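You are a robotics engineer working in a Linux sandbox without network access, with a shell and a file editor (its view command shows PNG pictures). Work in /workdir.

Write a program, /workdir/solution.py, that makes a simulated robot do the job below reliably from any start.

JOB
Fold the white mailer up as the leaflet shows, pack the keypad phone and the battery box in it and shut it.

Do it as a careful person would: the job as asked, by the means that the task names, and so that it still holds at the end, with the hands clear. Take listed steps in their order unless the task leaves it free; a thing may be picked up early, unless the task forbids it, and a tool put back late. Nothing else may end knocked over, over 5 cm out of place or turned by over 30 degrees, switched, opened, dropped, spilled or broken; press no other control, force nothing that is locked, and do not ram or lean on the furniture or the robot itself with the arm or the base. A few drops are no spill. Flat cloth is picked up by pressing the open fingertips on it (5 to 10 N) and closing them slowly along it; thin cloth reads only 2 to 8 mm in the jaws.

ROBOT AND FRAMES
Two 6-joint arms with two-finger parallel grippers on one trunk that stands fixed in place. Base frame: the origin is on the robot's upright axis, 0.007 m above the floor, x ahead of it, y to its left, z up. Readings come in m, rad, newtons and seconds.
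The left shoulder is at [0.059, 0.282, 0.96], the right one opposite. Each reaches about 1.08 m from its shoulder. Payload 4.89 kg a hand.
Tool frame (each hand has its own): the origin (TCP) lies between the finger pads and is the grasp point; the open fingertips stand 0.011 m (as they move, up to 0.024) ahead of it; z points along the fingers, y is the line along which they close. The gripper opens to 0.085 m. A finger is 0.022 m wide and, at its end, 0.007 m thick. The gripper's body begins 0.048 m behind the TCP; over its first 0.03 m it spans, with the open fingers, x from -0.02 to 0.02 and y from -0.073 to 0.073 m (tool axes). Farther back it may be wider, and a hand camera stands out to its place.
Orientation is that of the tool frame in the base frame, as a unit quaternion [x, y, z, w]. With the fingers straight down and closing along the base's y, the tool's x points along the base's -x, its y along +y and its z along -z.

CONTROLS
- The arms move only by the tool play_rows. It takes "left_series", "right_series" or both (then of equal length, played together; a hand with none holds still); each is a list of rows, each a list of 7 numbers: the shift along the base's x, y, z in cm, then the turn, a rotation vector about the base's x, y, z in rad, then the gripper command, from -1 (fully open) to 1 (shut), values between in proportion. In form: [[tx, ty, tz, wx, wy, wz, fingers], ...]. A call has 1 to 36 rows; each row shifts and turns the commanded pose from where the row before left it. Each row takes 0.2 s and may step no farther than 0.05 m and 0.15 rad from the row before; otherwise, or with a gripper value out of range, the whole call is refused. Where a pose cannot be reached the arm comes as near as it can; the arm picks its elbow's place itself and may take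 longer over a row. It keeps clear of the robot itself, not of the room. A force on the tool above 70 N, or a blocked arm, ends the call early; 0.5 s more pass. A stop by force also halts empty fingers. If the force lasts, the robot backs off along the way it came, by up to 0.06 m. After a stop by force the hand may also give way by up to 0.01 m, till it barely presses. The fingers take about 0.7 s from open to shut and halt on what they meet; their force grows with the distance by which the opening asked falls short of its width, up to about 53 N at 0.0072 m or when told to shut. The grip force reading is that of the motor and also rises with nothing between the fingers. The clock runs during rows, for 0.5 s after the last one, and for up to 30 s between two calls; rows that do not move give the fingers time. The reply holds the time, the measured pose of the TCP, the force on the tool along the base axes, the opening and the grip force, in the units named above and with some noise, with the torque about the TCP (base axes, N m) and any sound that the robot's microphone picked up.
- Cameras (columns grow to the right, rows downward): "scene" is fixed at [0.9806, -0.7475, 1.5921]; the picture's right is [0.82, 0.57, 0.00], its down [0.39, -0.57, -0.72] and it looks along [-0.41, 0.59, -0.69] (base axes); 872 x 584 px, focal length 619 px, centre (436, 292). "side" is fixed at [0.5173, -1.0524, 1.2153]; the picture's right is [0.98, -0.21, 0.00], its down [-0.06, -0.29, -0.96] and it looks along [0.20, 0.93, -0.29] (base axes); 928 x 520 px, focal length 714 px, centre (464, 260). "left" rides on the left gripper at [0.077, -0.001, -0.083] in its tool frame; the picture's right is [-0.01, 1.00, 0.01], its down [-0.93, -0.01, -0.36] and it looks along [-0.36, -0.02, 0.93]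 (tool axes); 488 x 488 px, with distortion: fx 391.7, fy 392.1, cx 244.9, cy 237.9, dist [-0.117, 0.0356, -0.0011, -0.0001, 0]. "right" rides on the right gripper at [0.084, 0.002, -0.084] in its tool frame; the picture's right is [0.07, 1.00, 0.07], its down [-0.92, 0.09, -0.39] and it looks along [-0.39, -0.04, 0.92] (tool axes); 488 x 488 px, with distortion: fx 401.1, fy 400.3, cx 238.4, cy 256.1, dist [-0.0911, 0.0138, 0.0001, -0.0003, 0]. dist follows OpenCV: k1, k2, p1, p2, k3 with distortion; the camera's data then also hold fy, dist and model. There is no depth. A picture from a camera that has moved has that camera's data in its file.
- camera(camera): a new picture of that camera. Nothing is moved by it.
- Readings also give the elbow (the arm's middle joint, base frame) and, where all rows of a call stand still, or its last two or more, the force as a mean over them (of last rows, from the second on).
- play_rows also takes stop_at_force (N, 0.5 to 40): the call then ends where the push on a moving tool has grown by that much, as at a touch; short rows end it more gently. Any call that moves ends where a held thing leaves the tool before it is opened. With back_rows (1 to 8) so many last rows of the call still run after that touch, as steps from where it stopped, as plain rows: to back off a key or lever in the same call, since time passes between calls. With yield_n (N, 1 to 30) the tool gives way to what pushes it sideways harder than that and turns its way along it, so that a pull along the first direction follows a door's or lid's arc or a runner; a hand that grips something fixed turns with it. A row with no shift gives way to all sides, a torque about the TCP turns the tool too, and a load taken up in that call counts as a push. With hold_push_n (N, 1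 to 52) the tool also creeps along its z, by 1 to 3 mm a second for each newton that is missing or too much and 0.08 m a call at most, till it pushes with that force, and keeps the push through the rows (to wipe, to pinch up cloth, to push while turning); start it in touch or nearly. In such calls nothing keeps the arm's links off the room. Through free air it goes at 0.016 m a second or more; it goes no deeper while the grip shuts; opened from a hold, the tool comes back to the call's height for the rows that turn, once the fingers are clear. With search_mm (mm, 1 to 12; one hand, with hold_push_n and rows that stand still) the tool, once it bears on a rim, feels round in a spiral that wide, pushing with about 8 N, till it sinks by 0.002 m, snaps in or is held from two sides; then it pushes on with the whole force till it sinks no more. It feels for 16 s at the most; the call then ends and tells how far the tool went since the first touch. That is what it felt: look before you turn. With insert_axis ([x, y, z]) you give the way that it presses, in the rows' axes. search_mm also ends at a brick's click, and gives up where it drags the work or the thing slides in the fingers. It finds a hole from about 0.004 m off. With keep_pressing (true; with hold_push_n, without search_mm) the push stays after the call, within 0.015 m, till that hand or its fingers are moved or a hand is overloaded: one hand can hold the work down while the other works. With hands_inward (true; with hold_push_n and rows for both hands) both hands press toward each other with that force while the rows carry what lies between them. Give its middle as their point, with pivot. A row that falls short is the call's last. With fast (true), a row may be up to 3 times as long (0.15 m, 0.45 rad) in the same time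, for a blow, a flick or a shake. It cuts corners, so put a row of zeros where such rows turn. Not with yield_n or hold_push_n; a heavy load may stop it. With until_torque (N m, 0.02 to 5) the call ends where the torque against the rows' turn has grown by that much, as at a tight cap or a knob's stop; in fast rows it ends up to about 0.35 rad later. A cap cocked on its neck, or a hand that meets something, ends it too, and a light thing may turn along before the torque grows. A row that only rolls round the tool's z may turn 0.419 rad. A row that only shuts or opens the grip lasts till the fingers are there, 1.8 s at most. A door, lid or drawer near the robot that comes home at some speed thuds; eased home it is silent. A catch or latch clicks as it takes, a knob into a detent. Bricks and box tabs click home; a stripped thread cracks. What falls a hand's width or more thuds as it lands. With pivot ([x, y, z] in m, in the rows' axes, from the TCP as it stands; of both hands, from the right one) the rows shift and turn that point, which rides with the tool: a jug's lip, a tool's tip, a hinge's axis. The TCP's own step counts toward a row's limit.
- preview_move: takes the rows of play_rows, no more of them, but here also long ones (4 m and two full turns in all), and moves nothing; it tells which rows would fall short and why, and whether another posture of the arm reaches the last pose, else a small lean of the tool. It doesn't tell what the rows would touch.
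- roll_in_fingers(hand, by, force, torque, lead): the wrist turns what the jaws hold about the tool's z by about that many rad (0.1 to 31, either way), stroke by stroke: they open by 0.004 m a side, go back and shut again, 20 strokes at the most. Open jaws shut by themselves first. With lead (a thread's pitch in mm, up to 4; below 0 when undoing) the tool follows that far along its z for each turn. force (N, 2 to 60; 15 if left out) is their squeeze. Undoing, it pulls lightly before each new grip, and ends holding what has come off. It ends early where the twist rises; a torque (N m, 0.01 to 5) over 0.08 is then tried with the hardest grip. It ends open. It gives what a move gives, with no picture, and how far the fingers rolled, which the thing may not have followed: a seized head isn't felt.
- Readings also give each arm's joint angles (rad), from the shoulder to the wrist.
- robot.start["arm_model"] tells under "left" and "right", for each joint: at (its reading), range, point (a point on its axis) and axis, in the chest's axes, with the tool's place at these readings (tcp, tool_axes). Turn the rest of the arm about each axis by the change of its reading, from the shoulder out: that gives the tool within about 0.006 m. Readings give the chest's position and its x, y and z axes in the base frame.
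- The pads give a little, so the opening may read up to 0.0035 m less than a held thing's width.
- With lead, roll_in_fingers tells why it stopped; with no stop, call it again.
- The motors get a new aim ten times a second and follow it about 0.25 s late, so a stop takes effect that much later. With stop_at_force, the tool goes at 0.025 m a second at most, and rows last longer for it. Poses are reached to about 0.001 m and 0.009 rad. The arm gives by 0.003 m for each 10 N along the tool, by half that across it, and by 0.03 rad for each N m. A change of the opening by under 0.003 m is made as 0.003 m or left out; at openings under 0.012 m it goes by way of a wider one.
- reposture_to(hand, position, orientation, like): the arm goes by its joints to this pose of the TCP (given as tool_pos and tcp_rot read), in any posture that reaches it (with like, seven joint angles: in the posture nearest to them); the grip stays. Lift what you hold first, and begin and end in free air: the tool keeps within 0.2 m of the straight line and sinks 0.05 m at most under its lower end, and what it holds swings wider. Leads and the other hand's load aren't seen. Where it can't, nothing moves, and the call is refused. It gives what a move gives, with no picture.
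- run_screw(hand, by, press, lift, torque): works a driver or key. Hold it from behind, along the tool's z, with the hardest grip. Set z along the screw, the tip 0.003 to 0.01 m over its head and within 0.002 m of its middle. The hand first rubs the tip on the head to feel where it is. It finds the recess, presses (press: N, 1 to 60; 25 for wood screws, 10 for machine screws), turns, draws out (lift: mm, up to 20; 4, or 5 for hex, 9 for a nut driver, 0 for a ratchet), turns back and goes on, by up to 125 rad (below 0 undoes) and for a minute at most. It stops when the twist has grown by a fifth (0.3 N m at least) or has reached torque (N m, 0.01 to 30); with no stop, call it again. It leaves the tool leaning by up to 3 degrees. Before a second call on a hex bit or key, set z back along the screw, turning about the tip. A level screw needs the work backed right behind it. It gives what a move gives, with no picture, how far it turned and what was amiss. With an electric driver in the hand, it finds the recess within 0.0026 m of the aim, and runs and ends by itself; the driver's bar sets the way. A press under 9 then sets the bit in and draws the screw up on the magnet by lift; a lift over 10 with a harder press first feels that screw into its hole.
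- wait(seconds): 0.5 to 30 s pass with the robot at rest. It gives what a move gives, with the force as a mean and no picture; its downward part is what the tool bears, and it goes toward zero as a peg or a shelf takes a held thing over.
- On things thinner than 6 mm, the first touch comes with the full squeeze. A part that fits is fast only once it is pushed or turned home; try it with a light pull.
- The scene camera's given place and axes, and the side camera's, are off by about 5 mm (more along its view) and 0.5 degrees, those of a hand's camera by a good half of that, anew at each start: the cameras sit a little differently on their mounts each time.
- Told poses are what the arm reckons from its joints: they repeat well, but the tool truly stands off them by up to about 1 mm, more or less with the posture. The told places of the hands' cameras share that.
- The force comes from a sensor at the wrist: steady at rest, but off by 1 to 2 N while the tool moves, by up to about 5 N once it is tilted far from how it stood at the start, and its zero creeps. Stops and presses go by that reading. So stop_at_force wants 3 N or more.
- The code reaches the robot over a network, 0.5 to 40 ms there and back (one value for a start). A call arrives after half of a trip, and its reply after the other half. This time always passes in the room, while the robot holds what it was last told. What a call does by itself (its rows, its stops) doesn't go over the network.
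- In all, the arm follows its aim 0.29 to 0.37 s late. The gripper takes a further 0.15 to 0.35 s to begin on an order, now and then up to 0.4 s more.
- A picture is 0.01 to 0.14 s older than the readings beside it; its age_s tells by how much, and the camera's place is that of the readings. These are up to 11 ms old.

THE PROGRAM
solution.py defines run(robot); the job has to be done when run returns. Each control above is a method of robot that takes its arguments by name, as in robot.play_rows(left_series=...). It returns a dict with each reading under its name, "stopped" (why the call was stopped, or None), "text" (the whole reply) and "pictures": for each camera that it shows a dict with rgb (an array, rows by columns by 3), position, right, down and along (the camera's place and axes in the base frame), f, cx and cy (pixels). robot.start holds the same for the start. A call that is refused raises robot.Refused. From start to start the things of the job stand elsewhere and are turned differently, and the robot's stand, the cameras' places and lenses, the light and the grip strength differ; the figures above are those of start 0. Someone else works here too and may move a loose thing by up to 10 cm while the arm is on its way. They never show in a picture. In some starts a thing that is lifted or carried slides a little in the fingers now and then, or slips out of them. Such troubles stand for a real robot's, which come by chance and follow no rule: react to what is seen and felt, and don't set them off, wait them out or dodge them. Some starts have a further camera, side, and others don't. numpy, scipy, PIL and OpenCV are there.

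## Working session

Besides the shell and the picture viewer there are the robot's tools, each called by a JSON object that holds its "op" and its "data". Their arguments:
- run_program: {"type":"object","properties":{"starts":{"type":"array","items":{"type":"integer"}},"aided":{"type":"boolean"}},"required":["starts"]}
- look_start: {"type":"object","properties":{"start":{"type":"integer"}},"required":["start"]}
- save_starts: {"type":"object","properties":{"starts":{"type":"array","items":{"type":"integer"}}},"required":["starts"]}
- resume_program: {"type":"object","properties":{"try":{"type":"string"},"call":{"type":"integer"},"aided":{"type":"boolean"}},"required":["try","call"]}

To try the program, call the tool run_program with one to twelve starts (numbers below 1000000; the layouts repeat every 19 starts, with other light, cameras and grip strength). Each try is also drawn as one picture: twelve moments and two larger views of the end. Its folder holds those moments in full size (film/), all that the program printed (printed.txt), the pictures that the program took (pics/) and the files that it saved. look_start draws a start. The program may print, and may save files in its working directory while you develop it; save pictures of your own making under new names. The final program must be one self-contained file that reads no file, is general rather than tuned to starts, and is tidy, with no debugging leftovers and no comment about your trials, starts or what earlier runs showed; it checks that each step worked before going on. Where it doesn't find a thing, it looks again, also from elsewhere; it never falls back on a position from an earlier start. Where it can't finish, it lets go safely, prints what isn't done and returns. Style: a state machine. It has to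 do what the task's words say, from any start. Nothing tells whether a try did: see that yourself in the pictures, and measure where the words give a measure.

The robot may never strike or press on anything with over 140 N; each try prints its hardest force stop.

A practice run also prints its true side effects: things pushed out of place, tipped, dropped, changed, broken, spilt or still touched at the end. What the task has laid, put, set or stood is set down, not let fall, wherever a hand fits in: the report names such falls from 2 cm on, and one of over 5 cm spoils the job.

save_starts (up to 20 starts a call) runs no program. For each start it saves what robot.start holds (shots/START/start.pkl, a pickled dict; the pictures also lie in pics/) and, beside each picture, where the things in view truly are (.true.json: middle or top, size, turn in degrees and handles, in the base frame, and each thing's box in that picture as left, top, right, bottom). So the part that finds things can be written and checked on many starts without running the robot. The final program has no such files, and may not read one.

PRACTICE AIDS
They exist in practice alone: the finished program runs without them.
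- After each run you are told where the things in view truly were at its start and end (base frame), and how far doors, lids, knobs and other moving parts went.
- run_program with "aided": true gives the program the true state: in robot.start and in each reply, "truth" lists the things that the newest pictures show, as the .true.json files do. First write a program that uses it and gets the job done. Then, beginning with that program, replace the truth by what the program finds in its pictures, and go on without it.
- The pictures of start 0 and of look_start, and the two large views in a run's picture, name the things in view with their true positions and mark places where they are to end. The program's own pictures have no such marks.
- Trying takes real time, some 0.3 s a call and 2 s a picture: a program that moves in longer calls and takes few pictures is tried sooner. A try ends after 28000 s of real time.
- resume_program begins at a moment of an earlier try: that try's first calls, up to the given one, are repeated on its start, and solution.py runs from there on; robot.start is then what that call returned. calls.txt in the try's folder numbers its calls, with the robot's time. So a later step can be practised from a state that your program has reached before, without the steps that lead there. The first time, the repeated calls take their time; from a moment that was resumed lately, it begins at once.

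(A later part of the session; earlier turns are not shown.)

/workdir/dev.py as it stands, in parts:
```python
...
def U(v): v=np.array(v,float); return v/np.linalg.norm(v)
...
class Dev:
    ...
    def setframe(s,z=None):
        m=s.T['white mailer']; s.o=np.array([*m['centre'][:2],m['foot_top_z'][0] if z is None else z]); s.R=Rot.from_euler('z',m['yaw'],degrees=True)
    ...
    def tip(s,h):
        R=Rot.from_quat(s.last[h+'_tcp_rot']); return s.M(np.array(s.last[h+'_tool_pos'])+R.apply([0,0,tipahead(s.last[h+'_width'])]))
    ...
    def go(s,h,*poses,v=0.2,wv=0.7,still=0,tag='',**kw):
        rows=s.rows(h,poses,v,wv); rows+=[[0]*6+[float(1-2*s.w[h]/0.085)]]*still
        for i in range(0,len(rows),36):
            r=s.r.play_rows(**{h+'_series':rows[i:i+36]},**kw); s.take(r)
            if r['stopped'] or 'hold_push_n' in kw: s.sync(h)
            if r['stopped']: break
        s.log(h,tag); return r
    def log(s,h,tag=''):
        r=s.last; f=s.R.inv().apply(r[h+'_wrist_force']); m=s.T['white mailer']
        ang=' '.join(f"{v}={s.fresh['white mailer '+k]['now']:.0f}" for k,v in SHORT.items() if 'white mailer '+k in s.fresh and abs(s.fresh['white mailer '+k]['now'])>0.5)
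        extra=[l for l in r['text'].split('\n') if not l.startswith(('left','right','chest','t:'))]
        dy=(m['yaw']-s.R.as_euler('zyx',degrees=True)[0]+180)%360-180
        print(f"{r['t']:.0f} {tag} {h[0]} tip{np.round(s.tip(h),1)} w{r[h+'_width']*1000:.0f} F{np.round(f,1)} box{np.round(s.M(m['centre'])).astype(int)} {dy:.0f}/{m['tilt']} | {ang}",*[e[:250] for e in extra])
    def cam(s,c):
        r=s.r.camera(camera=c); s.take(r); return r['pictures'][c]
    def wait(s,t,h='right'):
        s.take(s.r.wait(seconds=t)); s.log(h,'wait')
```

{"op": "run_program", "data": {"starts": [2], "aided": true}}

```text
start 2: the program ran to its end; ended at 90 s after 54 calls; force stops 0; side effects: mailer is still touched; mailer back is still touched; picture: runs/006_start2/film.png
truly, at the start (base frame, m): white mailer middle [0.732, -0.029, 0.739], turned -105.0 degrees; keypad phone middle [0.637, 0.305, 0.746], turned -95.0 degrees; white mailer inside top [0.736, -0.03, 0.741], turned -105.0 degrees; battery box middle [0.839, -0.286, 0.746], turned 155.0 degrees; white mailer left inner wall middle [0.78, 0.153, 0.739], turned to 0.0 degrees (shut 90.0, open 0.0); leaflet middle [0.959, 0.251, 0.87], turned -56.0 degrees; white mailer left wall top middle [0.772, 0.121, 0.739], turned to 0.0 degrees (shut 90.0, open 0.0); white mailer left front ear middle [0.682, 0.101, 0.739], turned to -0.0 degrees (shut 90.0, open 0.0); white mailer right inner wall middle [0.685, -0.211, 0.739], turned to 0.0 degrees (shut 90.0, open 0.0); white mailer right wall top middle [0.693, -0.18, 0.739], turned to 0.0 degrees (shut 90.0, open 0.0); white mailer left outer wall middle [0.764, 0.09, 0.739], turned to -0.0 degrees (shut 90.0, open 0.0); white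 mailer right front ear middle [0.624, -0.118, 0.739], turned to -0.0 degrees (shut 90.0, open 0.0); white mailer right outer wall middle [0.701, -0.148, 0.739], turned to -0.0 degrees (shut 90.0, open 0.0); white mailer right back ear middle [0.783, -0.16, 0.739], turned to 0.0 degrees (shut 90.0, open 0.0); white mailer left back ear middle [0.841, 0.06, 0.739], turned to 0.0 degrees (shut 90.0, open 0.0); white mailer front wall middle [0.652, -0.008, 0.739], turned to 0.0 degrees (shut 90.0, open 0.0)
truly, at the end (base frame, m): white mailer middle [0.733, -0.029, 0.739], turned -105.0 degrees; keypad phone middle [0.637, 0.305, 0.746], turned -95.0 degrees; white mailer inside top [0.737, -0.03, 0.741], turned -105.0 degrees; battery box middle [0.839, -0.286, 0.746], turned 155.0 degrees; white mailer back wall middle [0.814, -0.05, 0.739], turned to -0.0 degrees (shut 90.0, open 0.0); white mailer front wall middle [0.653, -0.009, 0.739], turned to 0.0 degrees (shut 90.0, open 0.0); white mailer left outer wall middle [0.764, 0.09, 0.739], turned to 0.0 degrees (shut 90.0, open 0.0); white mailer left back ear middle [0.841, 0.06, 0.739], turned to 0.0 degrees (shut 90.0, open 0.0); white mailer right front ear middle [0.625, -0.119, 0.739], turned to 0.0 degrees (shut 90.0, open 0.0); white mailer left wall top middle [0.772, 0.121, 0.739], turned to -0.0 degrees (shut 90.0, open 0.0); white mailer left front ear middle [0.682, 0.101, 0.739], turned to 0.0 degrees (shut 90.0, open 0.0); white mailer lid middle [0.893, -0.071, 0.739], turned to 0.0 degrees (shut 90.0, open 0.0); white mailer right outer wall middle [0.702, -0.148, 0.739], turned to -0.0 degrees (shut 90.0, open 0.0); white mailer left lid wing middle [0.92, 0.029, 0.739], turned to 0.0 degrees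 (shut 90.0, open 0.0); white mailer left inner wall middle [0.781, 0.153, 0.739], turned to -0.0 degrees (shut 90.0, open 0.0); white mailer right back ear middle [0.784, -0.16, 0.739], turned to 0.0 degrees (shut 90.0, open 0.0)
truly, parts that move: white mailer left inner wall turns from 90 (shut) to 0 (open) degrees: 0 at the start, 0 to 0 on the way, -0 at the end; white mailer left wall top turns from 90 (shut) to 0 (open) degrees: 0 at the start, 0 to 0 on the way, -0 at the end; white mailer left front ear turns from 90 (shut) to 0 (open) degrees: -0 at the start, -0 to -0 on the way, 0 at the end; white mailer right inner wall turns from 90 (shut) to 0 (open) degrees: 0 at the start, 0 to 0 on the way, 0 at the end; white mailer right wall top turns from 90 (shut) to 0 (open) degrees: 0 at the start, 0 to 0 on the way, -0 at the end; white mailer left outer wall turns from 90 (shut) to 0 (open) degrees: -0 at the start, -0 to -0 on the way, 0 at the end; white mailer right front ear turns from 90 (shut) to 0 (open) degrees: -0 at the start, -0 to -0 on the way, 0 at the end; white mailer right outer wall turns from 90 (shut) to 0 (open) degrees: -0 at the start, -0 to -0 on the way, -0 at the end
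```

```bash
cd /workdir; cat $(ls -d runs/*|tail -1)/log.txt
```

```text
4  l tip[-99.1  19.7 199.6] w85 F[-0.3 -1.  -2. ] box[0 0 1] 0/0 | 
7  r tip[  29.4 -135.    10.5] w0 F[-0.1  0.2  0.5] box[0 0 1] 0/0 | 
11 table r tip[  29.3 -135.3   -0.5] w0 F[0.2 0.1 1.2] box[0 0 1] 0/0 |  stopped in row 17 (right hand): the force on the tool changed by as much as was asked; the commanded pose now lies on the row's line, as far along as the tool got
12  r tip[  29.9 -135.2   19.9] w0 F[-0.1  0.2 -0.2] box[0 0 1] 0/0 | 
14  l tip[-29.9  29.5  13.5] w85 F[-0.1 -1.1 -1.7] box[0 0 1] 0/0 | 
17 hold l tip[-29.5  30.    8.3] w86 F[ 0.4 -7.6 21.5] box[0 0 1] 0/0 | 
narrow
19  r tip[  30.6 -131.6    0.2] w0 F[-0.2  0.1  0.5] box[0 0 1] 0/0 | 
20  r tip[  29.8 -125.3   -0.1] w0 F[ 0.1 -0.4  0. ] box[0 0 1] 0/0 | 
21  r tip[  30.2 -123.6    0.5] w0 F[ 0.  -0.4  0. ] box[0 0 1] 0/0 | 
22  r tip[  30.3 -123.5    0.3] w0 F[-1.2 -3.   0.1] box[0 0 1] 0/0 | 
24  r tip[  30.6 -123.2    0.4] w0 F[ 0.  -4.3 -0.1] box[0 1 1] 0/0 | 
25 a2 r tip[  30.3 -123.     1.2] w0 F[ 1.4 -4.7 -0.7] box[0 1 1] 0/0 | F=1
26 a4 r tip[  30.4 -122.7    2.9] w0 F[-0.3 -4.4 -0.8] box[0 1 1] 0/0 | F=2
27 a6 r tip[  29.9 -120.9    5.1] w0 F[ 0.1 -0.1 -0.3] box[0 1 1] 0/0 | F=1
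29 a10 r tip[  30.2 -120.9    9.2] w0 F[-0.2 -0.1  0. ] box[0 1 1] 0/0 | F=1
30 a15 r tip[  29.5 -119.6   13.4] w0 F[ 0.3  0.2 -0.2] box[0 1 1] 0/0 | F=1
31 rel r tip[  30.1 -136.2   40.2] w0 F[-0.2  0.3 -0.4] box[0 1 1] 0/0 | F=1
36 flat r tip[ 30.2 -94.8  40.2] w0 F[-0.3  0.  -0.5] box[0 1 1] 0/0 | F=1
outer
38  r tip[  30.6 -127.6    0.5] w0 F[-0.  -0.2  1. ] box[0 1 1] 0/0 | F=1
39  r tip[  30.  -121.6    0.5] w0 F[ 0.3 -0.3 -0.3] box[0 1 1] 0/0 | F=1
41  r tip[  30.  -118.8   -0.2] w0 F[ 0.1 -0.7  0.3] box[0 1 1] 0/0 | F=1
42  r tip[  30.5 -117.8    0.2] w0 F[ 0.5 -0.6  0. ] box[0 1 1] 0/0 | F=1
44  r tip[  30.4 -117.4   -0.4] w0 F[ 1.8 -3.2  0.7] box[0 1 1] 0/0 | 
45 a2 r tip[  30.1 -117.3    1.7] w0 F[ 1.  -2.6 -0.7] box[0 1 1] 0/0 | F=2
46 a4 r tip[  29.7 -117.3    3.5] w0 F[ 0.7 -2.3 -0.9] box[0 1 1] 0/0 | F=4
47 a6 r tip[  29.9 -117.     4.3] w0 F[-0.7 -2.8 -1.4] box[0 1 1] 0/0 | F=4
49 a10 r tip[  30.2 -115.2    9.1] w0 F[ 0.1 -0.4 -0.5] box[0 1 1] 0/0 | F=1
50 a15 r tip[  29.8 -114.4   13.1] w0 F[-0.  -0.2 -0.5] box[0 1 1] 0/0 | F=1
51 rel r tip[  29.7 -131.9   40.1] w0 F[ 0.2  0.1 -0.2] box[0 1 1] 0/0 | F=1
54 flat r tip[ 30.1 -95.2  40.3] w0 F[-0.1  0.1 -0.3] box[0 1 1] 0/0 | F=1
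pad8
56  r tip[ 30.1 -77.5   7.1] w85 F[0.1 0.  0.4] box[0 1 1] 0/0 | F=1
57  r tip[ 30.5 -71.3   6.9] w85 F[-0.1 -0.2 -0.3] box[0 1 1] 0/0 | F=1
59  r tip[ 30.3 -69.2   6.7] w85 F[-0.3 -0.1  0.1] box[0 1 1] 0/0 | F=1
60  r tip[ 29.9 -68.9   7.2] w85 F[-0.2 -0.9  0.2] box[0 1 1] 0/0 | F=1
61  r tip[ 30.1 -67.1   7.9] w85 F[-0.7 -2.   2.8] box[0 1 1] 0/0 | 
62 a2 r tip[ 30.1 -67.6   8.3] w85 F[ 0.1 -0.2 -0.3] box[0 1 1] 0/0 | 
64 a4 r tip[ 29.8 -67.6  10.3] w85 F[-0.1 -0.5 -0.2] box[0 1 1] 0/0 | 
65 a6 r tip[ 29.6 -67.7  12.3] w85 F[ 0.  -0.1 -0.4] box[0 1 1] 0/0 | 
66 a10 r tip[ 30.5 -66.5  15.6] w85 F[-0.3  0.  -0.4] box[0 1 1] 0/0 | 
67 a15 r tip[ 29.8 -65.5  20.5] w85 F[ 0.2  0.1 -0.2] box[0 1 1] 0/0 | 
68 rel r tip[ 29.9 -82.2  45.9] w85 F[-0.1 -0.1 -0.7] box[0 1 1] 0/0 | 
71 flat r tip[ 29.8 -95.1  39.6] w0 F[-0.1 -0.1 -0.6] box[0 1 1] 0/0 | 
pad17
73  r tip[ 29.8 -78.5  14.2] w85 F[ 0.1 -0.1  0.3] box[0 1 1] 0/0 | 
74  r tip[ 29.7 -73.2  13.7] w85 F[ 0.4 -0.2 -0.3] box[0 1 1] 0/0 | 
76  r tip[ 30.  -71.5  13.9] w85 F[-0.1 -0.1 -0.3] box[0 1 1] 0/0 | 
78  r tip[ 30.  -70.8  13.6] w86 F[-0.2 -0.5  1.6] box[0 1 1] 0/0 | 
79  r tip[ 29.9 -70.   13.9] w86 F[ 0.5 -0.7  2. ] box[0 1 1] 0/0 | 
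80 a2 r tip[ 30.  -69.5  15.2] w85 F[ 0.  -0.4 -0.7] box[0 1 1] 0/0 | 
82 a4 r tip[ 29.7 -69.7  16.4] w85 F[-0.4  0.3 -0.6] box[0 1 1] 0/0 | 
83 a6 r tip[ 29.7 -69.5  17.8] w85 F[-0.1 -0.  -0.9] box[0 1 1] 0/0 | 
84 a10 r tip[ 30.1 -68.4  22.3] w85 F[-0.1  0.1 -0.5] box[0 1 1] 0/0 | 
86 a15 r tip[ 29.5 -67.4  26.3] w85 F[ 0.1  0.3 -0.6] box[0 1 1] 0/0 | 
87 rel r tip[ 29.6 -84.8  51.5] w85 F[ 0.3  0.4 -1. ] box[0 1 1] 0/0 | 
90 flat r tip[ 30.  -95.2  38.6] w0 F[ 0.3 -0.2  0. ] box[0 1 1] 0/0 | 
```

```bash
cd /workdir; python3 -c "
from PIL import Image
import numpy as np
ims=[]
for f,c in [('015',(190,170,270,250)),('011',(130,160,210,240)),('004',(190,170,270,250))]:
    a=np.array(Image.open(f'runs/003_start2/pics/{f}_left.png').convert('RGB').crop(c).resize((480,480),Image.LANCZOS))/255.
    ims.append((a**0.5*255).astype('uint8'))
r1=np.hstack(ims);ims=[]
for f,c in [('002_start0/pics/002_left',(0,320,160,480)),('002_start0/pics/002_left',(328,320,488,480)),('002_start0/pics/000_right',(0,320,160,480))]:
    a=np.array(Image.open(f'runs/{f}.png').convert('RGB').crop(c).resize((480,480),Image.LANCZOS))/255.
    ims.append((a**0.5*255).astype('uint8'))
Image.fromarray(np.vstack([r1,np.hstack(ims)])).save('v/o.png')
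"; cat > solution.py <<'EOF'
import sys; sys.path.insert(0,'/workdir')
from dev import *
def run(robot):
    sys.stdout=open('log.txt','w',buffering=1)
    d=Dev(robot); d.setframe(); P=d.pose
    X=(1,0,0)
    zl=(np.sin(.6),0,-np.cos(.6)); XL=(-1,0,0)
    d.go('left',P((-100,20,200),z=zl,x=XL,w=85))
    d.go('right',P((30,-135,100),x=X,w=0),P((30,-135,10),x=X,w=0),still=3)
    d.go('right',P((30,-135,-8),x=X,w=0),v=0.004,stop_at_force=4,tag='table')
    z0=d.tip('right')[2]
    d.go('right',P((30,-135,20),x=X,w=0),still=2)
    d.go('left',P((-30,60,14),z=zl,x=XL,w=85))
    d.go('left',P((-30,60,-5),z=zl,x=XL,w=85),v=0.01,still=3,tag='hold')
    d.go('right',P((30,-125,z0+.3),x=X,w=0))
    for y in (-118,-116,-114,-112):
        d.go('right',P((30,y,z0+.3),x=X,w=0),v=0.02,still=2)
    for a in (2,4,6,8,10,13,16,20,25,30):
        r=np.radians(a)
        d.go('right',P((30,-53-59*np.cos(r),z0+.3+52*np.sin(r)),x=X,w=0),v=0.02,still=2,tag=f'a{a}')
    d.cam('scene')
    if d.T['white mailer front wall']['now']<10: return
    d.go('right',P((30,-105,15),x=X,w=0),P((30,-112,1),x=X,w=0),v=0.03,still=3,tag='rel')
    for a in (45,60,90,110,130):
        r=np.radians(a)
        d.go('right',P((30,-54-6+45*-np.cos(r)-1.5*np.sin(r),z0+1.5+45*np.sin(r)),x=X,w=0),v=0.04,still=3,tag=f'a{a}')
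        d.wait(3)
        d.go('right',P((30,-70,45),x=X,w=0) if a>100 else P((30,-90,10),x=X,w=0),P((30,-112,1),x=X,w=0),v=0.05,still=3,tag='rel')
        d.wait(5)
    d.cam('scene')
EOF
```

```text
(no output)
```

View /workdir/v/o.png

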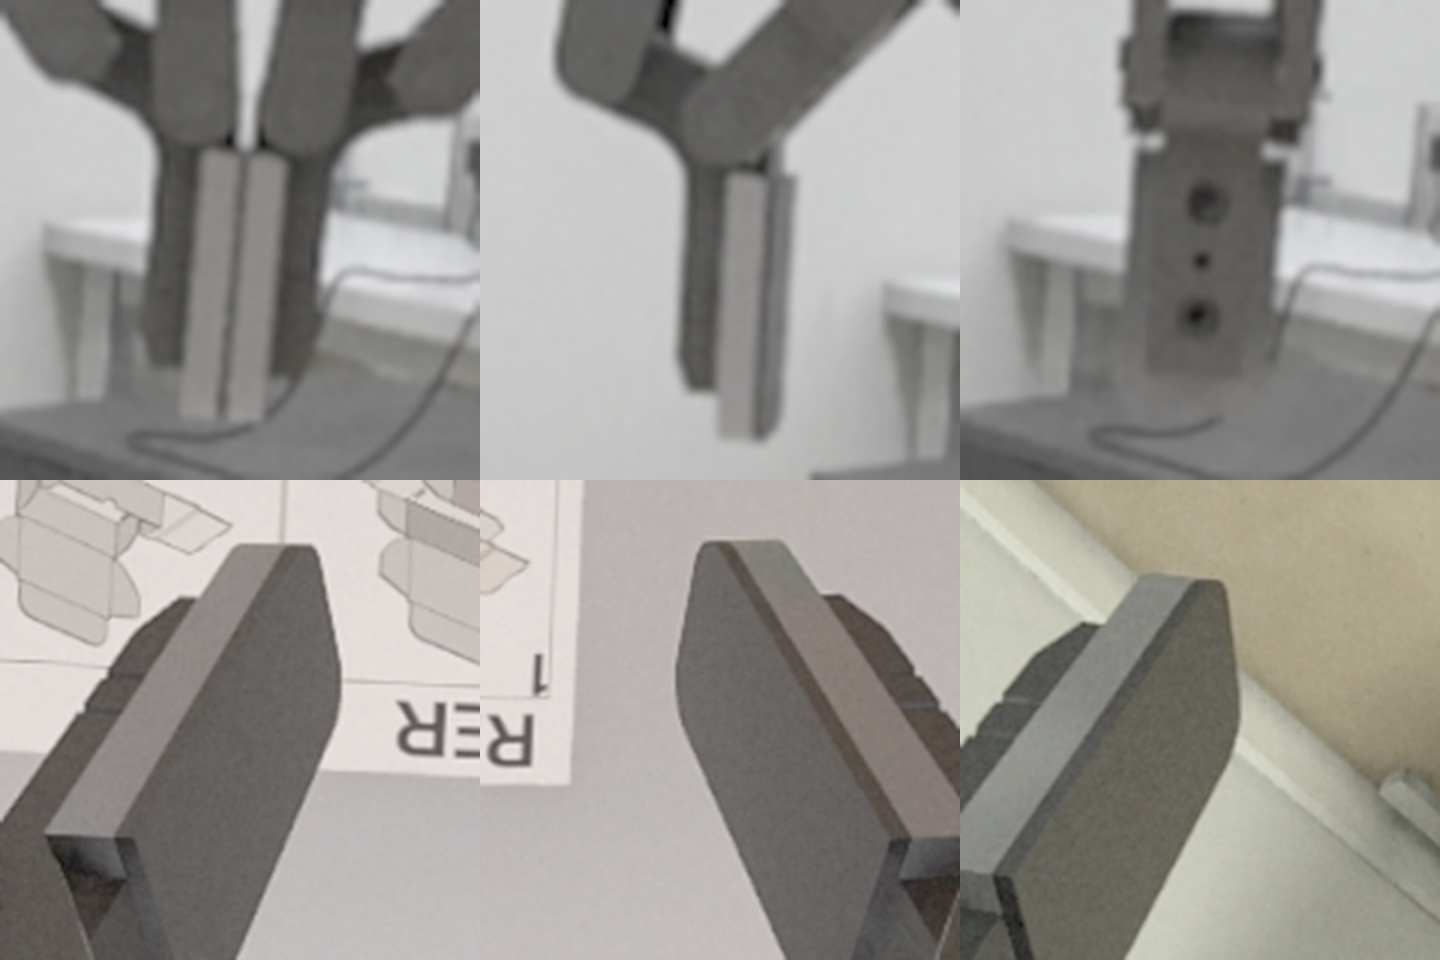

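{"op": "run_program", "data": {"starts": [2], "aided": true}}

```text
start 2: the program ran to its end; ended at 113 s after 44 calls; force stops 0; side effects: mailer is still touched; mailer front is still touched; mailer back is still touched; picture: runs/007_start2/film.png
truly, at the start (base frame, m): white mailer middle [0.732, -0.029, 0.739], turned -105.0 degrees; keypad phone middle [0.637, 0.305, 0.746], turned -95.0 degrees; white mailer inside top [0.736, -0.03, 0.741], turned -105.0 degrees; battery box middle [0.839, -0.286, 0.746], turned 155.0 degrees; white mailer left inner wall middle [0.78, 0.153, 0.739], turned to 0.0 degrees (shut 90.0, open 0.0); leaflet middle [0.959, 0.251, 0.87], turned -56.0 degrees; white mailer left wall top middle [0.772, 0.121, 0.739], turned to 0.0 degrees (shut 90.0, open 0.0); white mailer left front ear middle [0.682, 0.101, 0.739], turned to -0.0 degrees (shut 90.0, open 0.0); white mailer right inner wall middle [0.685, -0.211, 0.739], turned to 0.0 degrees (shut 90.0, open 0.0); white mailer right wall top middle [0.693, -0.18, 0.739], turned to 0.0 degrees (shut 90.0, open 0.0); white mailer left outer wall middle [0.764, 0.09, 0.739], turned to -0.0 degrees (shut 90.0, open 0.0); white mailer right front ear middle [0.624, -0.118, 0.739], turned to -0.0 degrees (shut 90.0, open 0.0); white mailer right outer wall middle [0.701, -0.148, 0.739], turned to -0.0 degrees (shut 90.0, open 0.0); white mailer right back ear middle [0.783, -0.16, 0.739], turned to 0.0 degrees (shut 90.0, open 0.0); white mailer left back ear middle [0.841, 0.06, 0.739], turned to 0.0 degrees (shut 90.0, open 0.0); white mailer front wall middle [0.652, -0.008, 0.739], turned to 0.0 degrees (shut 90.0, open 0.0)
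truly, at the end (base frame, m): white mailer middle [0.737, -0.03, 0.739], turned -104.0 degrees; keypad phone middle [0.637, 0.305, 0.746], turned -95.0 degrees; white mailer inside top [0.741, -0.031, 0.741], turned -104.0 degrees; battery box middle [0.839, -0.286, 0.746], turned 155.0 degrees; white mailer back wall middle [0.818, -0.05, 0.739], turned to -0.0 degrees (shut 90.0, open 0.0); white mailer front wall middle [0.656, -0.01, 0.739], turned to -0.0 degrees (shut 90.0, open 0.0); white mailer left back ear middle [0.844, 0.06, 0.739], turned to 0.1 degrees (shut 90.0, open 0.0); white mailer right front ear middle [0.629, -0.12, 0.739], turned to 0.0 degrees (shut 90.0, open 0.0); white mailer left outer wall middle [0.767, 0.089, 0.739], turned to 0.0 degrees (shut 90.0, open 0.0); white mailer lid middle [0.897, -0.07, 0.739], turned to 0.0 degrees (shut 90.0, open 0.0); white mailer left lid wing middle [0.923, 0.03, 0.739], turned to 0.1 degrees (shut 90.0, open 0.0); white mailer left wall top middle [0.775, 0.121, 0.739], turned to -0.0 degrees (shut 90.0, open 0.0); white mailer left front ear middle [0.685, 0.1, 0.739], turned to 0.0 degrees (shut 90.0, open 0.0); white mailer right back ear middle [0.789, -0.16, 0.739], turned to 0.0 degrees (shut 90.0, open 0.0); white mailer right outer wall middle [0.707, -0.149, 0.739], turned to 0.0 degrees (shut 90.0, open 0.0); white mailer left inner wall middle [0.783, 0.153, 0.739], turned to -0.0 degrees (shut 90.0, open 0.0)
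truly, parts that move: white mailer left inner wall turns from 90 (shut) to 0 (open) degrees: 0 at the start, 0 to 0 on the way, -0 at the end; white mailer left wall top turns from 90 (shut) to 0 (open) degrees: 0 at the start, 0 to 0 on the way, -0 at the end; white mailer left front ear turns from 90 (shut) to 0 (open) degrees: -0 at the start, -0 to -0 on the way, 0 at the end; white mailer right inner wall turns from 90 (shut) to 0 (open) degrees: 0 at the start, 0 to 0 on the way, 0 at the end; white mailer right wall top turns from 90 (shut) to 0 (open) degrees: 0 at the start, 0 to 0 on the way, -0 at the end; white mailer left outer wall turns from 90 (shut) to 0 (open) degrees: -0 at the start, -0 to -0 on the way, 0 at the end; white mailer right front ear turns from 90 (shut) to 0 (open) degrees: -0 at the start, -0 to -0 on the way, 0 at the end; white mailer right outer wall turns from 90 (shut) to 0 (open) degrees: -0 at the start, -0 to -0 on the way, 0 at the end
```

```bash
cd /workdir; cat $(ls -d runs/*|tail -1)/log.txt
```

```text
4  l tip[-99.2  19.7 200.1] w85 F[ 0.2 -1.  -2. ] box[0 0 1] 0/0 | 
7  r tip[  30.4 -135.5   10. ] w0 F[0.1 0.4 0.3] box[0 0 1] 0/0 | 
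11 table r tip[  30.2 -135.7   -0.5] w0 F[0.1 0.  1.2] box[0 0 1] 0/0 |  stopped in row 16 (right hand): the force on the tool changed by as much as was asked; the commanded pose now lies on the row's line, as far along as the tool got
12  r tip[  29.9 -135.2   19.7] w0 F[-0.1  0.2 -0.4] box[0 0 1] 0/0 | 
14  l tip[-28.7  59.5  13.7] w85 F[-0.8 -1.  -2.2] box[0 0 1] 0/0 | 
17 hold l tip[-29.2  60.    8.2] w86 F[ 0.8 -9.1 26. ] box[0 0 1] 0/0 | 
18  r tip[  29.9 -125.6    0.4] w0 F[ 0.1 -0.1  0.6] box[0 0 1] 0/0 | 
20  r tip[  29.5 -118.4   -0.5] w0 F[ 0.1 -0.8  0.3] box[0 0 1] 0/0 | 
22  r tip[  29.7 -117.8   -0.4] w0 F[ 1.5 -5.2 -0.4] box[0 1 1] 0/0 | 
23  r tip[  29.5 -116.5   -0.3] w0 F[ 2.6 -7.6  0. ] box[0 1 1] 0/0 | 
24  r tip[  29.5 -115.5   -0.5] w0 F[  3.5 -10.    2.9] box[0 2 1] 1/0 | 
25 a2 r tip[  29.5 -115.2    0.1] w0 F[ 2.9 -9.5 -0.3] box[0 2 1] 1/0 | F=1
27 a4 r tip[  29.7 -115.     2.1] w0 F[ 3.  -9.4 -0.6] box[0 2 1] 1/0 | F=2
28 a6 r tip[  29.8 -114.8    3.3] w0 F[ 2.7 -9.1 -0.5] box[0 3 1] 1/0 | F=4
29 a8 r tip[  29.5 -114.9    5.4] w0 F[ 2.4 -9.1 -1.2] box[0 3 1] 1/0 | F=6
30 a10 r tip[  29.7 -114.7    7.2] w0 F[ 2.6 -9.  -1.6] box[0 3 1] 1/0 | F=8
32 a13 r tip[  29.8 -113.9    9.8] w0 F[ 2.6 -8.7 -1.9] box[0 3 1] 1/0 | F=10
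33 a16 r tip[  30.1 -113.1   12.4] w0 F[ 2.7 -9.1 -1.7] box[0 3 1] 1/0 | F=13
34 a20 r tip[  29.9 -112.1   15.4] w0 F[ 2.  -8.9 -2.4] box[0 3 1] 1/0 | F=15
35 a25 r tip[  29.9 -110.1   20.5] w0 F[ 1.1 -9.2 -1.4] box[0 3 1] 1/0 | F=20
37 a30 r tip[  29.6 -108.1   24.6] w0 F[  2.8 -10.7  -0.2] box[0 4 1] 1/0 | F=25
39 rel r tip[  29.1 -111.     2. ] w0 F[-0.4  2.   3.1] box[0 5 1] 1/0 | 
41 a45 r tip[ 29.6 -92.9  32.9] w0 F[ 0.2 -0.4 -0.2] box[0 5 1] 1/0 | F=5
45 wait r tip[ 29.6 -92.9  32.9] w0 F[ 0.2 -0.4 -0.4] box[0 5 1] 1/0 | F=5
47 rel r tip[  29.5 -111.7    2.1] w0 F[0.2 2.2 3.1] box[0 5 1] 1/0 | 
53 wait r tip[  29.5 -111.7    2.1] w0 F[0.2 2.  2.9] box[0 5 1] 1/0 | 
55 a60 r tip[ 29.6 -83.9  40. ] w0 F[-0.2 -0.4 -0.7] box[0 5 1] 1/0 | F=5
59 wait r tip[ 29.6 -84.   40. ] w0 F[ 0.  -0.4 -0.6] box[0 5 1] 1/0 | F=5
62 rel r tip[  29.1 -112.1    1.8] w0 F[-0.1  1.7  2.7] box[0 5 1] 1/0 | 
67 wait r tip[  29.1 -112.1    1.8] w0 F[-0.   1.6  2.5] box[0 5 1] 1/0 | 
70 a90 r tip[ 29.8 -61.7  46.4] w0 F[ 0.3 -0.5 -0.3] box[0 5 1] 1/0 | F=5
74 wait r tip[ 29.8 -61.7  46.4] w0 F[ 0.5 -0.9 -0.2] box[0 5 1] 1/0 | F=5
76 rel r tip[  29.2 -111.4    1.9] w0 F[-0.7  1.8  2.8] box[0 5 1] 1/0 | 
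82 wait r tip[  29.3 -111.4    1.9] w0 F[-0.9  1.7  2.9] box[0 5 1] 1/0 | 
85 a110 r tip[ 29.7 -45.9  43.4] w0 F[ 0.3 -0.3 -0.1] box[0 5 1] 1/0 | F=5
89 wait r tip[ 29.7 -45.9  43.4] w0 F[-0.  -0.3 -0.2] box[0 5 1] 1/0 | F=5
92 rel r tip[  29.  -111.4    2.1] w0 F[-0.2  1.9  2.9] box[0 5 1] 1/0 | 
98 wait r tip[  29.  -111.4    2.1] w0 F[-0.3  1.9  3.2] box[0 5 1] 1/0 | 
101 a130 r tip[ 29.2 -32.2  35.2] w0 F[ 0.2 -0.6 -0.3] box[0 5 1] 1/0 | F=5
104 wait r tip[ 29.2 -32.2  35.2] w0 F[-0.  -0.6 -0.2] box[0 5 1] 1/0 | F=5
108 rel r tip[  28.9 -111.5    2.1] w0 F[-0.2  1.7  3.1] box[0 5 1] 1/0 | 
113 wait r tip[  28.9 -111.6    2.1] w0 F[-0.5  1.7  3.1] box[0 5 1] 1/0 | 
```

```bash
cd /workdir
cat > solution.py <<'EOF'
import sys; sys.path.insert(0,'/workdir')
from dev import *
def run(robot):
    sys.stdout=open('log.txt','w',buffering=1)
    d=Dev(robot); d.setframe(); P=d.pose
    X=(1,0,0)
    zl=U((.55,-0.25,-.8)); XL=(-.55,.25,0)
    d.go('left',P((-100,20,200),z=zl,x=XL,w=85))
    d.go('right',P((30,-135,100),x=X,w=0),P((30,-135,10),x=X,w=0),still=3)
    z0=-.5
    d.go('left',P((-30,50,14),z=zl,x=XL,w=85))
    d.go('left',P((-30,50,-8),z=zl,x=XL,w=85),v=0.01,still=3,tag='hold')
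    d.go('right',P((30,-125,z0+.3),x=X,w=0))
    d.go('right',P((30,-114,z0+.3),x=X,w=0),v=0.02,still=2)
    for a in (5,10,15,20,25,30,35,40,45):
        r=np.radians(a)
        d.go('right',P((30,-55-59*np.cos(r),z0+.3+58*np.sin(r)),x=X,w=0),v=0.02,still=2,tag=f'a{a}')
    d.go('right',P((30,-128,40),x=X,w=0),v=0.03,still=3,tag='rel'); d.wait(5)
    if d.T['white mailer front wall']['now']<10: return
    X=(0,-1,0)
    def edge(a,off=0,dz=-15):
        r=np.radians(a); return P((30,-54-11-59*np.cos(r)-1.5*np.sin(r)-off,max(1,59*np.sin(r)+dz)),x=X,w=0)
    def face(a):
        r=np.radians(a); return P((30,-54-10-45*np.cos(r)-1.5*np.sin(r),45*np.sin(r)),x=X,w=0)
    d.go('right',P((30,-135,40),x=X,w=0))
    for a in (60,90,90,110,130,150):
        a0=d.T['white mailer front wall']['now']
        d.go('right',edge(min(a0,80),5))
        path=[edge(b) if b<=90 else face(b) for b in np.linspace(a0,a,8)]
        d.go('right',*path[:4],v=0.04,still=3,tag=f'half')
        d.go('right',*path[4:],v=0.04,still=3,tag=f'a{a}')
        d.wait(3)
        d.go('right',*path[::-1],edge(min(a0,80),5),v=0.05,still=3,tag='rel')
        d.wait(10)
    d.cam('scene')
EOF
```

```text
(no output)
```

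{"op": "run_program", "data": {"starts": [2], "aided": true}}

```text
start 2: the program ran to its end; ended at 38 s after 17 calls; force stops 0; side effects: mailer is still touched; mailer back is still touched; picture: runs/008_start2/film.png
truly, at the start (base frame, m): white mailer middle [0.732, -0.029, 0.739], turned -105.0 degrees; keypad phone middle [0.637, 0.305, 0.746], turned -95.0 degrees; white mailer inside top [0.736, -0.03, 0.741], turned -105.0 degrees; battery box middle [0.839, -0.286, 0.746], turned 155.0 degrees; white mailer left inner wall middle [0.78, 0.153, 0.739], turned to 0.0 degrees (shut 90.0, open 0.0); leaflet middle [0.959, 0.251, 0.87], turned -56.0 degrees; white mailer left wall top middle [0.772, 0.121, 0.739], turned to 0.0 degrees (shut 90.0, open 0.0); white mailer left front ear middle [0.682, 0.101, 0.739], turned to -0.0 degrees (shut 90.0, open 0.0); white mailer right inner wall middle [0.685, -0.211, 0.739], turned to 0.0 degrees (shut 90.0, open 0.0); white mailer right wall top middle [0.693, -0.18, 0.739], turned to 0.0 degrees (shut 90.0, open 0.0); white mailer left outer wall middle [0.764, 0.09, 0.739], turned to -0.0 degrees (shut 90.0, open 0.0); white mailer right front ear middle [0.624, -0.118, 0.739], turned to -0.0 degrees (shut 90.0, open 0.0); white mailer right outer wall middle [0.701, -0.148, 0.739], turned to -0.0 degrees (shut 90.0, open 0.0); white mailer right back ear middle [0.783, -0.16, 0.739], turned to 0.0 degrees (shut 90.0, open 0.0); white mailer left back ear middle [0.841, 0.06, 0.739], turned to 0.0 degrees (shut 90.0, open 0.0); white mailer front wall middle [0.652, -0.008, 0.739], turned to 0.0 degrees (shut 90.0, open 0.0)
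truly, at the end (base frame, m): white mailer middle [0.734, -0.03, 0.739], turned -104.0 degrees; keypad phone middle [0.637, 0.305, 0.746], turned -95.0 degrees; white mailer inside top [0.738, -0.031, 0.741], turned -104.0 degrees; battery box middle [0.839, -0.286, 0.746], turned 155.0 degrees; white mailer back wall middle [0.815, -0.051, 0.739], turned to -0.0 degrees (shut 90.0, open 0.0); white mailer front wall middle [0.653, -0.009, 0.739], turned to 0.0 degrees (shut 90.0, open 0.0); white mailer left back ear middle [0.842, 0.06, 0.739], turned to 0.0 degrees (shut 90.0, open 0.0); white mailer left outer wall middle [0.764, 0.09, 0.739], turned to 0.0 degrees (shut 90.0, open 0.0); white mailer right front ear middle [0.626, -0.119, 0.739], turned to 0.0 degrees (shut 90.0, open 0.0); white mailer lid middle [0.894, -0.071, 0.739], turned to 0.0 degrees (shut 90.0, open 0.0); white mailer left wall top middle [0.773, 0.121, 0.739], turned to -0.0 degrees (shut 90.0, open 0.0); white mailer left lid wing middle [0.92, 0.029, 0.739], turned to 0.0 degrees (shut 90.0, open 0.0); white mailer right back ear middle [0.785, -0.16, 0.739], turned to 0.0 degrees (shut 90.0, open 0.0); white mailer left front ear middle [0.683, 0.101, 0.739], turned to 0.0 degrees (shut 90.0, open 0.0); white mailer left inner wall middle [0.781, 0.153, 0.739], turned to -0.0 degrees (shut 90.0, open 0.0); white mailer right outer wall middle [0.703, -0.149, 0.739], turned to 0.0 degrees (shut 90.0, open 0.0)
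truly, parts that move: white mailer left inner wall turns from 90 (shut) to 0 (open) degrees: 0 at the start, 0 to 0 on the way, -0 at the end; white mailer left wall top turns from 90 (shut) to 0 (open) degrees: 0 at the start, 0 to 0 on the way, -0 at the end; white mailer left front ear turns from 90 (shut) to 0 (open) degrees: -0 at the start, -0 to -0 on the way, 0 at the end; white mailer right inner wall turns from 90 (shut) to 0 (open) degrees: 0 at the start, 0 to 0 on the way, 0 at the end; white mailer right wall top turns from 90 (shut) to 0 (open) degrees: 0 at the start, 0 to 0 on the way, 0 at the end; white mailer left outer wall turns from 90 (shut) to 0 (open) degrees: -0 at the start, -0 to -0 on the way, 0 at the end; white mailer right front ear turns from 90 (shut) to 0 (open) degrees: -0 at the start, -0 to -0 on the way, 0 at the end; white mailer right outer wall turns from 90 (shut) to 0 (open) degrees: -0 at the start, -0 to -0 on the way, 0 at the end
```

```bash
cd /workdir; cat $(ls -d runs/*|tail -1)/log.txt
```

```text
4  l tip[-100.1   19.7  199.4] w85 F[ 0.4 -0.5 -1.3] box[0 0 1] 0/0 | 
8  r tip[  29.7 -135.4   10. ] w0 F[0.2 0.1 0.8] box[0 0 1] 0/0 | 
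10  l tip[-29.7  49.7  13.3] w85 F[ 0.6  0.2 -1.5] box[0 0 1] 0/0 | 
13 hold l tip[-29.9  49.8   8.7] w86 F[  1.8 -11.3  35.4] box[0 0 1] 0/0 | 
15  r tip[  30.1 -125.9    0.1] w0 F[-0.2 -0.4  0.8] box[0 0 1] 0/0 | 
17  r tip[  29.8 -117.1   -0.3] w0 F[ 1.8 -7.   1. ] box[0 1 1] 0/0 | 
18 a5 r tip[  30.  -116.7    3.4] w0 F[ 1.1 -5.4 -1.4] box[1 1 1] 0/0 | F=4
20 a10 r tip[  29.9 -116.2    8. ] w0 F[ 1.  -5.2 -2.7] box[1 1 1] 1/0 | F=8
21 a15 r tip[  29.4 -113.    14.7] w0 F[-0.1  0.1 -0.2] box[0 2 1] 1/0 | 
22 a20 r tip[  29.9 -111.3   19.3] w0 F[ 0.1 -0.1 -0.1] box[0 2 1] 1/0 | 
24 a25 r tip[  29.2 -109.1   23.7] w0 F[ 0.1 -0.2 -0.5] box[0 2 1] 1/0 | 
25 a30 r tip[  29.6 -107.4   28.1] w0 F[-0.1 -0.  -0.3] box[0 2 1] 1/0 | 
27 a35 r tip[  29.8 -104.3   32.5] w0 F[ 0.1  0.  -0.2] box[0 2 1] 1/0 | 
28 a40 r tip[  29.6 -101.8   36.8] w0 F[ 0.1 -0.2 -0.1] box[0 2 1] 1/0 | 
30 a45 r tip[ 29.8 -97.6  40.3] w0 F[ 0.2 -0.6 -0.2] box[0 2 1] 1/0 | 
32 rel r tip[  30.1 -128.5   40. ] w0 F[0.1 0.8 0. ] box[0 2 1] 1/0 | 
38 wait r tip[  30.  -128.4   40. ] w0 F[-0.   0.8 -0.2] box[0 2 1] 1/0 | 
```

```bash
cd /workdir; sed -i 's/P((30,-114,z0+.3)/P((30,-111,z0+.3)/; s/-55-59\*np.cos(r),z0+.3+58/-51-a*.07-59*np.cos(r),z0+.3+56/' solution.py
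```

```text
(no output)
```

{"op": "run_program", "data": {"starts": [2], "aided": true}}

```text
start 2: the program ran to its end; ended at 38 s after 17 calls; force stops 0; side effects: mailer is still touched; mailer back is still touched; picture: runs/009_start2/film.png
truly, at the start (base frame, m): white mailer middle [0.732, -0.029, 0.739], turned -105.0 degrees; keypad phone middle [0.637, 0.305, 0.746], turned -95.0 degrees; white mailer inside top [0.736, -0.03, 0.741], turned -105.0 degrees; battery box middle [0.839, -0.286, 0.746], turned 155.0 degrees; white mailer left inner wall middle [0.78, 0.153, 0.739], turned to 0.0 degrees (shut 90.0, open 0.0); leaflet middle [0.959, 0.251, 0.87], turned -56.0 degrees; white mailer left wall top middle [0.772, 0.121, 0.739], turned to 0.0 degrees (shut 90.0, open 0.0); white mailer left front ear middle [0.682, 0.101, 0.739], turned to -0.0 degrees (shut 90.0, open 0.0); white mailer right inner wall middle [0.685, -0.211, 0.739], turned to 0.0 degrees (shut 90.0, open 0.0); white mailer right wall top middle [0.693, -0.18, 0.739], turned to 0.0 degrees (shut 90.0, open 0.0); white mailer left outer wall middle [0.764, 0.09, 0.739], turned to -0.0 degrees (shut 90.0, open 0.0); white mailer right front ear middle [0.624, -0.118, 0.739], turned to -0.0 degrees (shut 90.0, open 0.0); white mailer right outer wall middle [0.701, -0.148, 0.739], turned to -0.0 degrees (shut 90.0, open 0.0); white mailer right back ear middle [0.783, -0.16, 0.739], turned to 0.0 degrees (shut 90.0, open 0.0); white mailer left back ear middle [0.841, 0.06, 0.739], turned to 0.0 degrees (shut 90.0, open 0.0); white mailer front wall middle [0.652, -0.008, 0.739], turned to 0.0 degrees (shut 90.0, open 0.0)
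truly, at the end (base frame, m): white mailer middle [0.735, -0.03, 0.739], turned -104.0 degrees; keypad phone middle [0.637, 0.305, 0.746], turned -95.0 degrees; white mailer inside top [0.739, -0.031, 0.741], turned -104.0 degrees; battery box middle [0.839, -0.286, 0.746], turned 155.0 degrees; white mailer back wall middle [0.816, -0.05, 0.739], turned to -0.0 degrees (shut 90.0, open 0.0); white mailer front wall middle [0.654, -0.01, 0.739], turned to 0.1 degrees (shut 90.0, open 0.0); white mailer left back ear middle [0.842, 0.06, 0.739], turned to 0.0 degrees (shut 90.0, open 0.0); white mailer left outer wall middle [0.765, 0.09, 0.739], turned to 0.0 degrees (shut 90.0, open 0.0); white mailer right front ear middle [0.628, -0.12, 0.739], turned to 0.0 degrees (shut 90.0, open 0.0); white mailer lid middle [0.895, -0.07, 0.739], turned to 0.0 degrees (shut 90.0, open 0.0); white mailer left wall top middle [0.773, 0.121, 0.739], turned to -0.0 degrees (shut 90.0, open 0.0); white mailer left lid wing middle [0.921, 0.03, 0.739], turned to 0.0 degrees (shut 90.0, open 0.0); white mailer right back ear middle [0.787, -0.16, 0.739], turned to 0.0 degrees (shut 90.0, open 0.0); white mailer left front ear middle [0.683, 0.1, 0.739], turned to 0.0 degrees (shut 90.0, open 0.0); white mailer left inner wall middle [0.781, 0.153, 0.739], turned to -0.0 degrees (shut 90.0, open 0.0); white mailer right outer wall middle [0.705, -0.149, 0.739], turned to 0.0 degrees (shut 90.0, open 0.0)
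truly, parts that move: white mailer left inner wall turns from 90 (shut) to 0 (open) degrees: 0 at the start, 0 to 0 on the way, -0 at the end; white mailer left wall top turns from 90 (shut) to 0 (open) degrees: 0 at the start, 0 to 0 on the way, -0 at the end; white mailer left front ear turns from 90 (shut) to 0 (open) degrees: -0 at the start, -0 to -0 on the way, 0 at the end; white mailer right inner wall turns from 90 (shut) to 0 (open) degrees: 0 at the start, 0 to 0 on the way, 0 at the end; white mailer right wall top turns from 90 (shut) to 0 (open) degrees: 0 at the start, 0 to 0 on the way, 0 at the end; white mailer left outer wall turns from 90 (shut) to 0 (open) degrees: -0 at the start, -0 to -0 on the way, 0 at the end; white mailer right front ear turns from 90 (shut) to 0 (open) degrees: -0 at the start, -0 to -0 on the way, 0 at the end; white mailer right outer wall turns from 90 (shut) to 0 (open) degrees: -0 at the start, -0 to -0 on the way, 0 at the end
```

```bash
cd /workdir; cat $(ls -d runs/*|tail -1)/log.txt
```

```text
4  l tip[-100.1   19.7  199.4] w85 F[ 0.4 -0.5 -1.3] box[0 0 1] 0/0 | 
8  r tip[  29.7 -135.4   10. ] w0 F[0.2 0.1 0.8] box[0 0 1] 0/0 | 
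10  l tip[-29.7  49.7  13.3] w85 F[ 0.6  0.2 -1.5] box[0 0 1] 0/0 | 
13 hold l tip[-29.9  49.8   8.7] w86 F[  1.8 -11.3  35.4] box[0 0 1] 0/0 | 
15  r tip[  30.1 -125.9    0.1] w0 F[-0.2 -0.4  0.8] box[0 0 1] 0/0 | 
17  r tip[  30.1 -115.6   -0.2] w0 F[ 4.  -9.9  3. ] box[0 2 1] 1/0 | 
18 a5 r tip[  30.1 -114.5    2.9] w0 F[ 2.3 -8.7 -0.7] box[0 3 1] 1/0 | F=3
20 a10 r tip[  30.3 -114.2    7.6] w0 F[ 2.2 -8.7 -1.6] box[0 3 1] 1/0 | F=8
21 a15 r tip[  30.3 -113.1   11.9] w0 F[ 2.7 -8.7 -2.4] box[0 3 1] 1/0 | F=12
23 a20 r tip[  29.7 -108.2   18.4] w0 F[ 0.2 -0.  -0.3] box[0 3 1] 1/0 | 
24 a25 r tip[  29.5 -106.5   23.3] w0 F[ 0.1 -0.1 -0.7] box[0 3 1] 1/0 | 
26 a30 r tip[  29.8 -104.6   27.3] w0 F[-0.1 -0.  -0.4] box[0 3 1] 1/0 | 
27 a35 r tip[  29.3 -102.1   31.5] w0 F[ 0.  -0.4 -0.3] box[0 3 1] 1/0 | 
28 a40 r tip[ 30.  -99.7  35.7] w0 F[ 0.2 -0.3 -0.5] box[0 3 1] 1/0 | 
30 a45 r tip[ 29.5 -95.6  39.1] w0 F[ 0.2 -0.3 -0.1] box[0 3 1] 1/0 | 
32 rel r tip[  30.  -128.1   39.9] w0 F[-0.2  0.7  0. ] box[0 3 1] 1/0 | 
38 wait r tip[  30.  -128.1   39.9] w0 F[-0.   0.4  0. ] box[0 3 1] 1/0 | 
```

```bash
cd /workdir; sed -i 's/P((30,-111,z0+.3)/P((30,-110,z0-.2)/; s/-51-a\*.07-59\*np.cos(r),z0+.3+56/-46-max(0,a-25)*.2-59*np.cos(r),z0+54/' solution.py
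```

```text
(no output)
```

{"op": "run_program", "data": {"starts": [2], "aided": true}}

```text
start 2: the program ran to its end; ended at 188 s after 55 calls; force stops 0; side effects: mailer is still touched; mailer back is still touched; picture: runs/010_start2/film.png
truly, at the start (base frame, m): white mailer middle [0.732, -0.029, 0.739], turned -105.0 degrees; keypad phone middle [0.637, 0.305, 0.746], turned -95.0 degrees; white mailer inside top [0.736, -0.03, 0.741], turned -105.0 degrees; battery box middle [0.839, -0.286, 0.746], turned 155.0 degrees; white mailer left inner wall middle [0.78, 0.153, 0.739], turned to 0.0 degrees (shut 90.0, open 0.0); leaflet middle [0.959, 0.251, 0.87], turned -56.0 degrees; white mailer left wall top middle [0.772, 0.121, 0.739], turned to 0.0 degrees (shut 90.0, open 0.0); white mailer left front ear middle [0.682, 0.101, 0.739], turned to -0.0 degrees (shut 90.0, open 0.0); white mailer right inner wall middle [0.685, -0.211, 0.739], turned to 0.0 degrees (shut 90.0, open 0.0); white mailer right wall top middle [0.693, -0.18, 0.739], turned to 0.0 degrees (shut 90.0, open 0.0); white mailer left outer wall middle [0.764, 0.09, 0.739], turned to -0.0 degrees (shut 90.0, open 0.0); white mailer right front ear middle [0.624, -0.118, 0.739], turned to -0.0 degrees (shut 90.0, open 0.0); white mailer right outer wall middle [0.701, -0.148, 0.739], turned to -0.0 degrees (shut 90.0, open 0.0); white mailer right back ear middle [0.783, -0.16, 0.739], turned to 0.0 degrees (shut 90.0, open 0.0); white mailer left back ear middle [0.841, 0.06, 0.739], turned to 0.0 degrees (shut 90.0, open 0.0); white mailer front wall middle [0.652, -0.008, 0.739], turned to 0.0 degrees (shut 90.0, open 0.0)
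truly, at the end (base frame, m): white mailer middle [0.739, -0.03, 0.739], turned -104.0 degrees; keypad phone middle [0.637, 0.305, 0.746], turned -95.0 degrees; white mailer inside top [0.743, -0.031, 0.741], turned -104.0 degrees; battery box middle [0.839, -0.286, 0.746], turned 155.0 degrees; white mailer back wall middle [0.82, -0.05, 0.739], turned to -0.0 degrees (shut 90.0, open 0.0); white mailer front wall middle [0.659, -0.011, 0.748], turned to 16.3 degrees (shut 90.0, open 0.0); white mailer left back ear middle [0.845, 0.061, 0.739], turned to 0.1 degrees (shut 90.0, open 0.0); white mailer left outer wall middle [0.768, 0.089, 0.739], turned to 0.0 degrees (shut 90.0, open 0.0); white mailer right front ear middle [0.633, -0.122, 0.747], turned to 0.0 degrees (shut 90.0, open 0.0); white mailer lid middle [0.9, -0.069, 0.739], turned to 0.0 degrees (shut 90.0, open 0.0); white mailer left wall top middle [0.775, 0.121, 0.739], turned to -0.0 degrees (shut 90.0, open 0.0); white mailer left lid wing middle [0.924, 0.031, 0.739], turned to 0.1 degrees (shut 90.0, open 0.0); white mailer left front ear middle [0.687, 0.099, 0.747], turned to 0.0 degrees (shut 90.0, open 0.0); white mailer right back ear middle [0.792, -0.16, 0.739], turned to 0.1 degrees (shut 90.0, open 0.0); white mailer left inner wall middle [0.783, 0.153, 0.739], turned to -0.0 degrees (shut 90.0, open 0.0); white mailer right outer wall middle [0.71, -0.15, 0.739], turned to 0.0 degrees (shut 90.0, open 0.0)
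truly, parts that move: white mailer left inner wall turns from 90 (shut) to 0 (open) degrees: 0 at the start, 0 to 0 on the way, -0 at the end; white mailer left wall top turns from 90 (shut) to 0 (open) degrees: 0 at the start, 0 to 0 on the way, -0 at the end; white mailer left front ear turns from 90 (shut) to 0 (open) degrees: -0 at the start, -0 to -0 on the way, 0 at the end; white mailer right inner wall turns from 90 (shut) to 0 (open) degrees: 0 at the start, 0 to 0 on the way, 0 at the end; white mailer right wall top turns from 90 (shut) to 0 (open) degrees: 0 at the start, 0 to 0 on the way, -0 at the end; white mailer left outer wall turns from 90 (shut) to 0 (open) degrees: -0 at the start, -0 to 0.1 on the way, 0 at the end; white mailer right front ear turns from 90 (shut) to 0 (open) degrees: -0 at the start, -0 to -0 on the way, 0 at the end; white mailer right outer wall turns from 90 (shut) to 0 (open) degrees: -0 at the start, -0 to -0 on the way, 0 at the end
```

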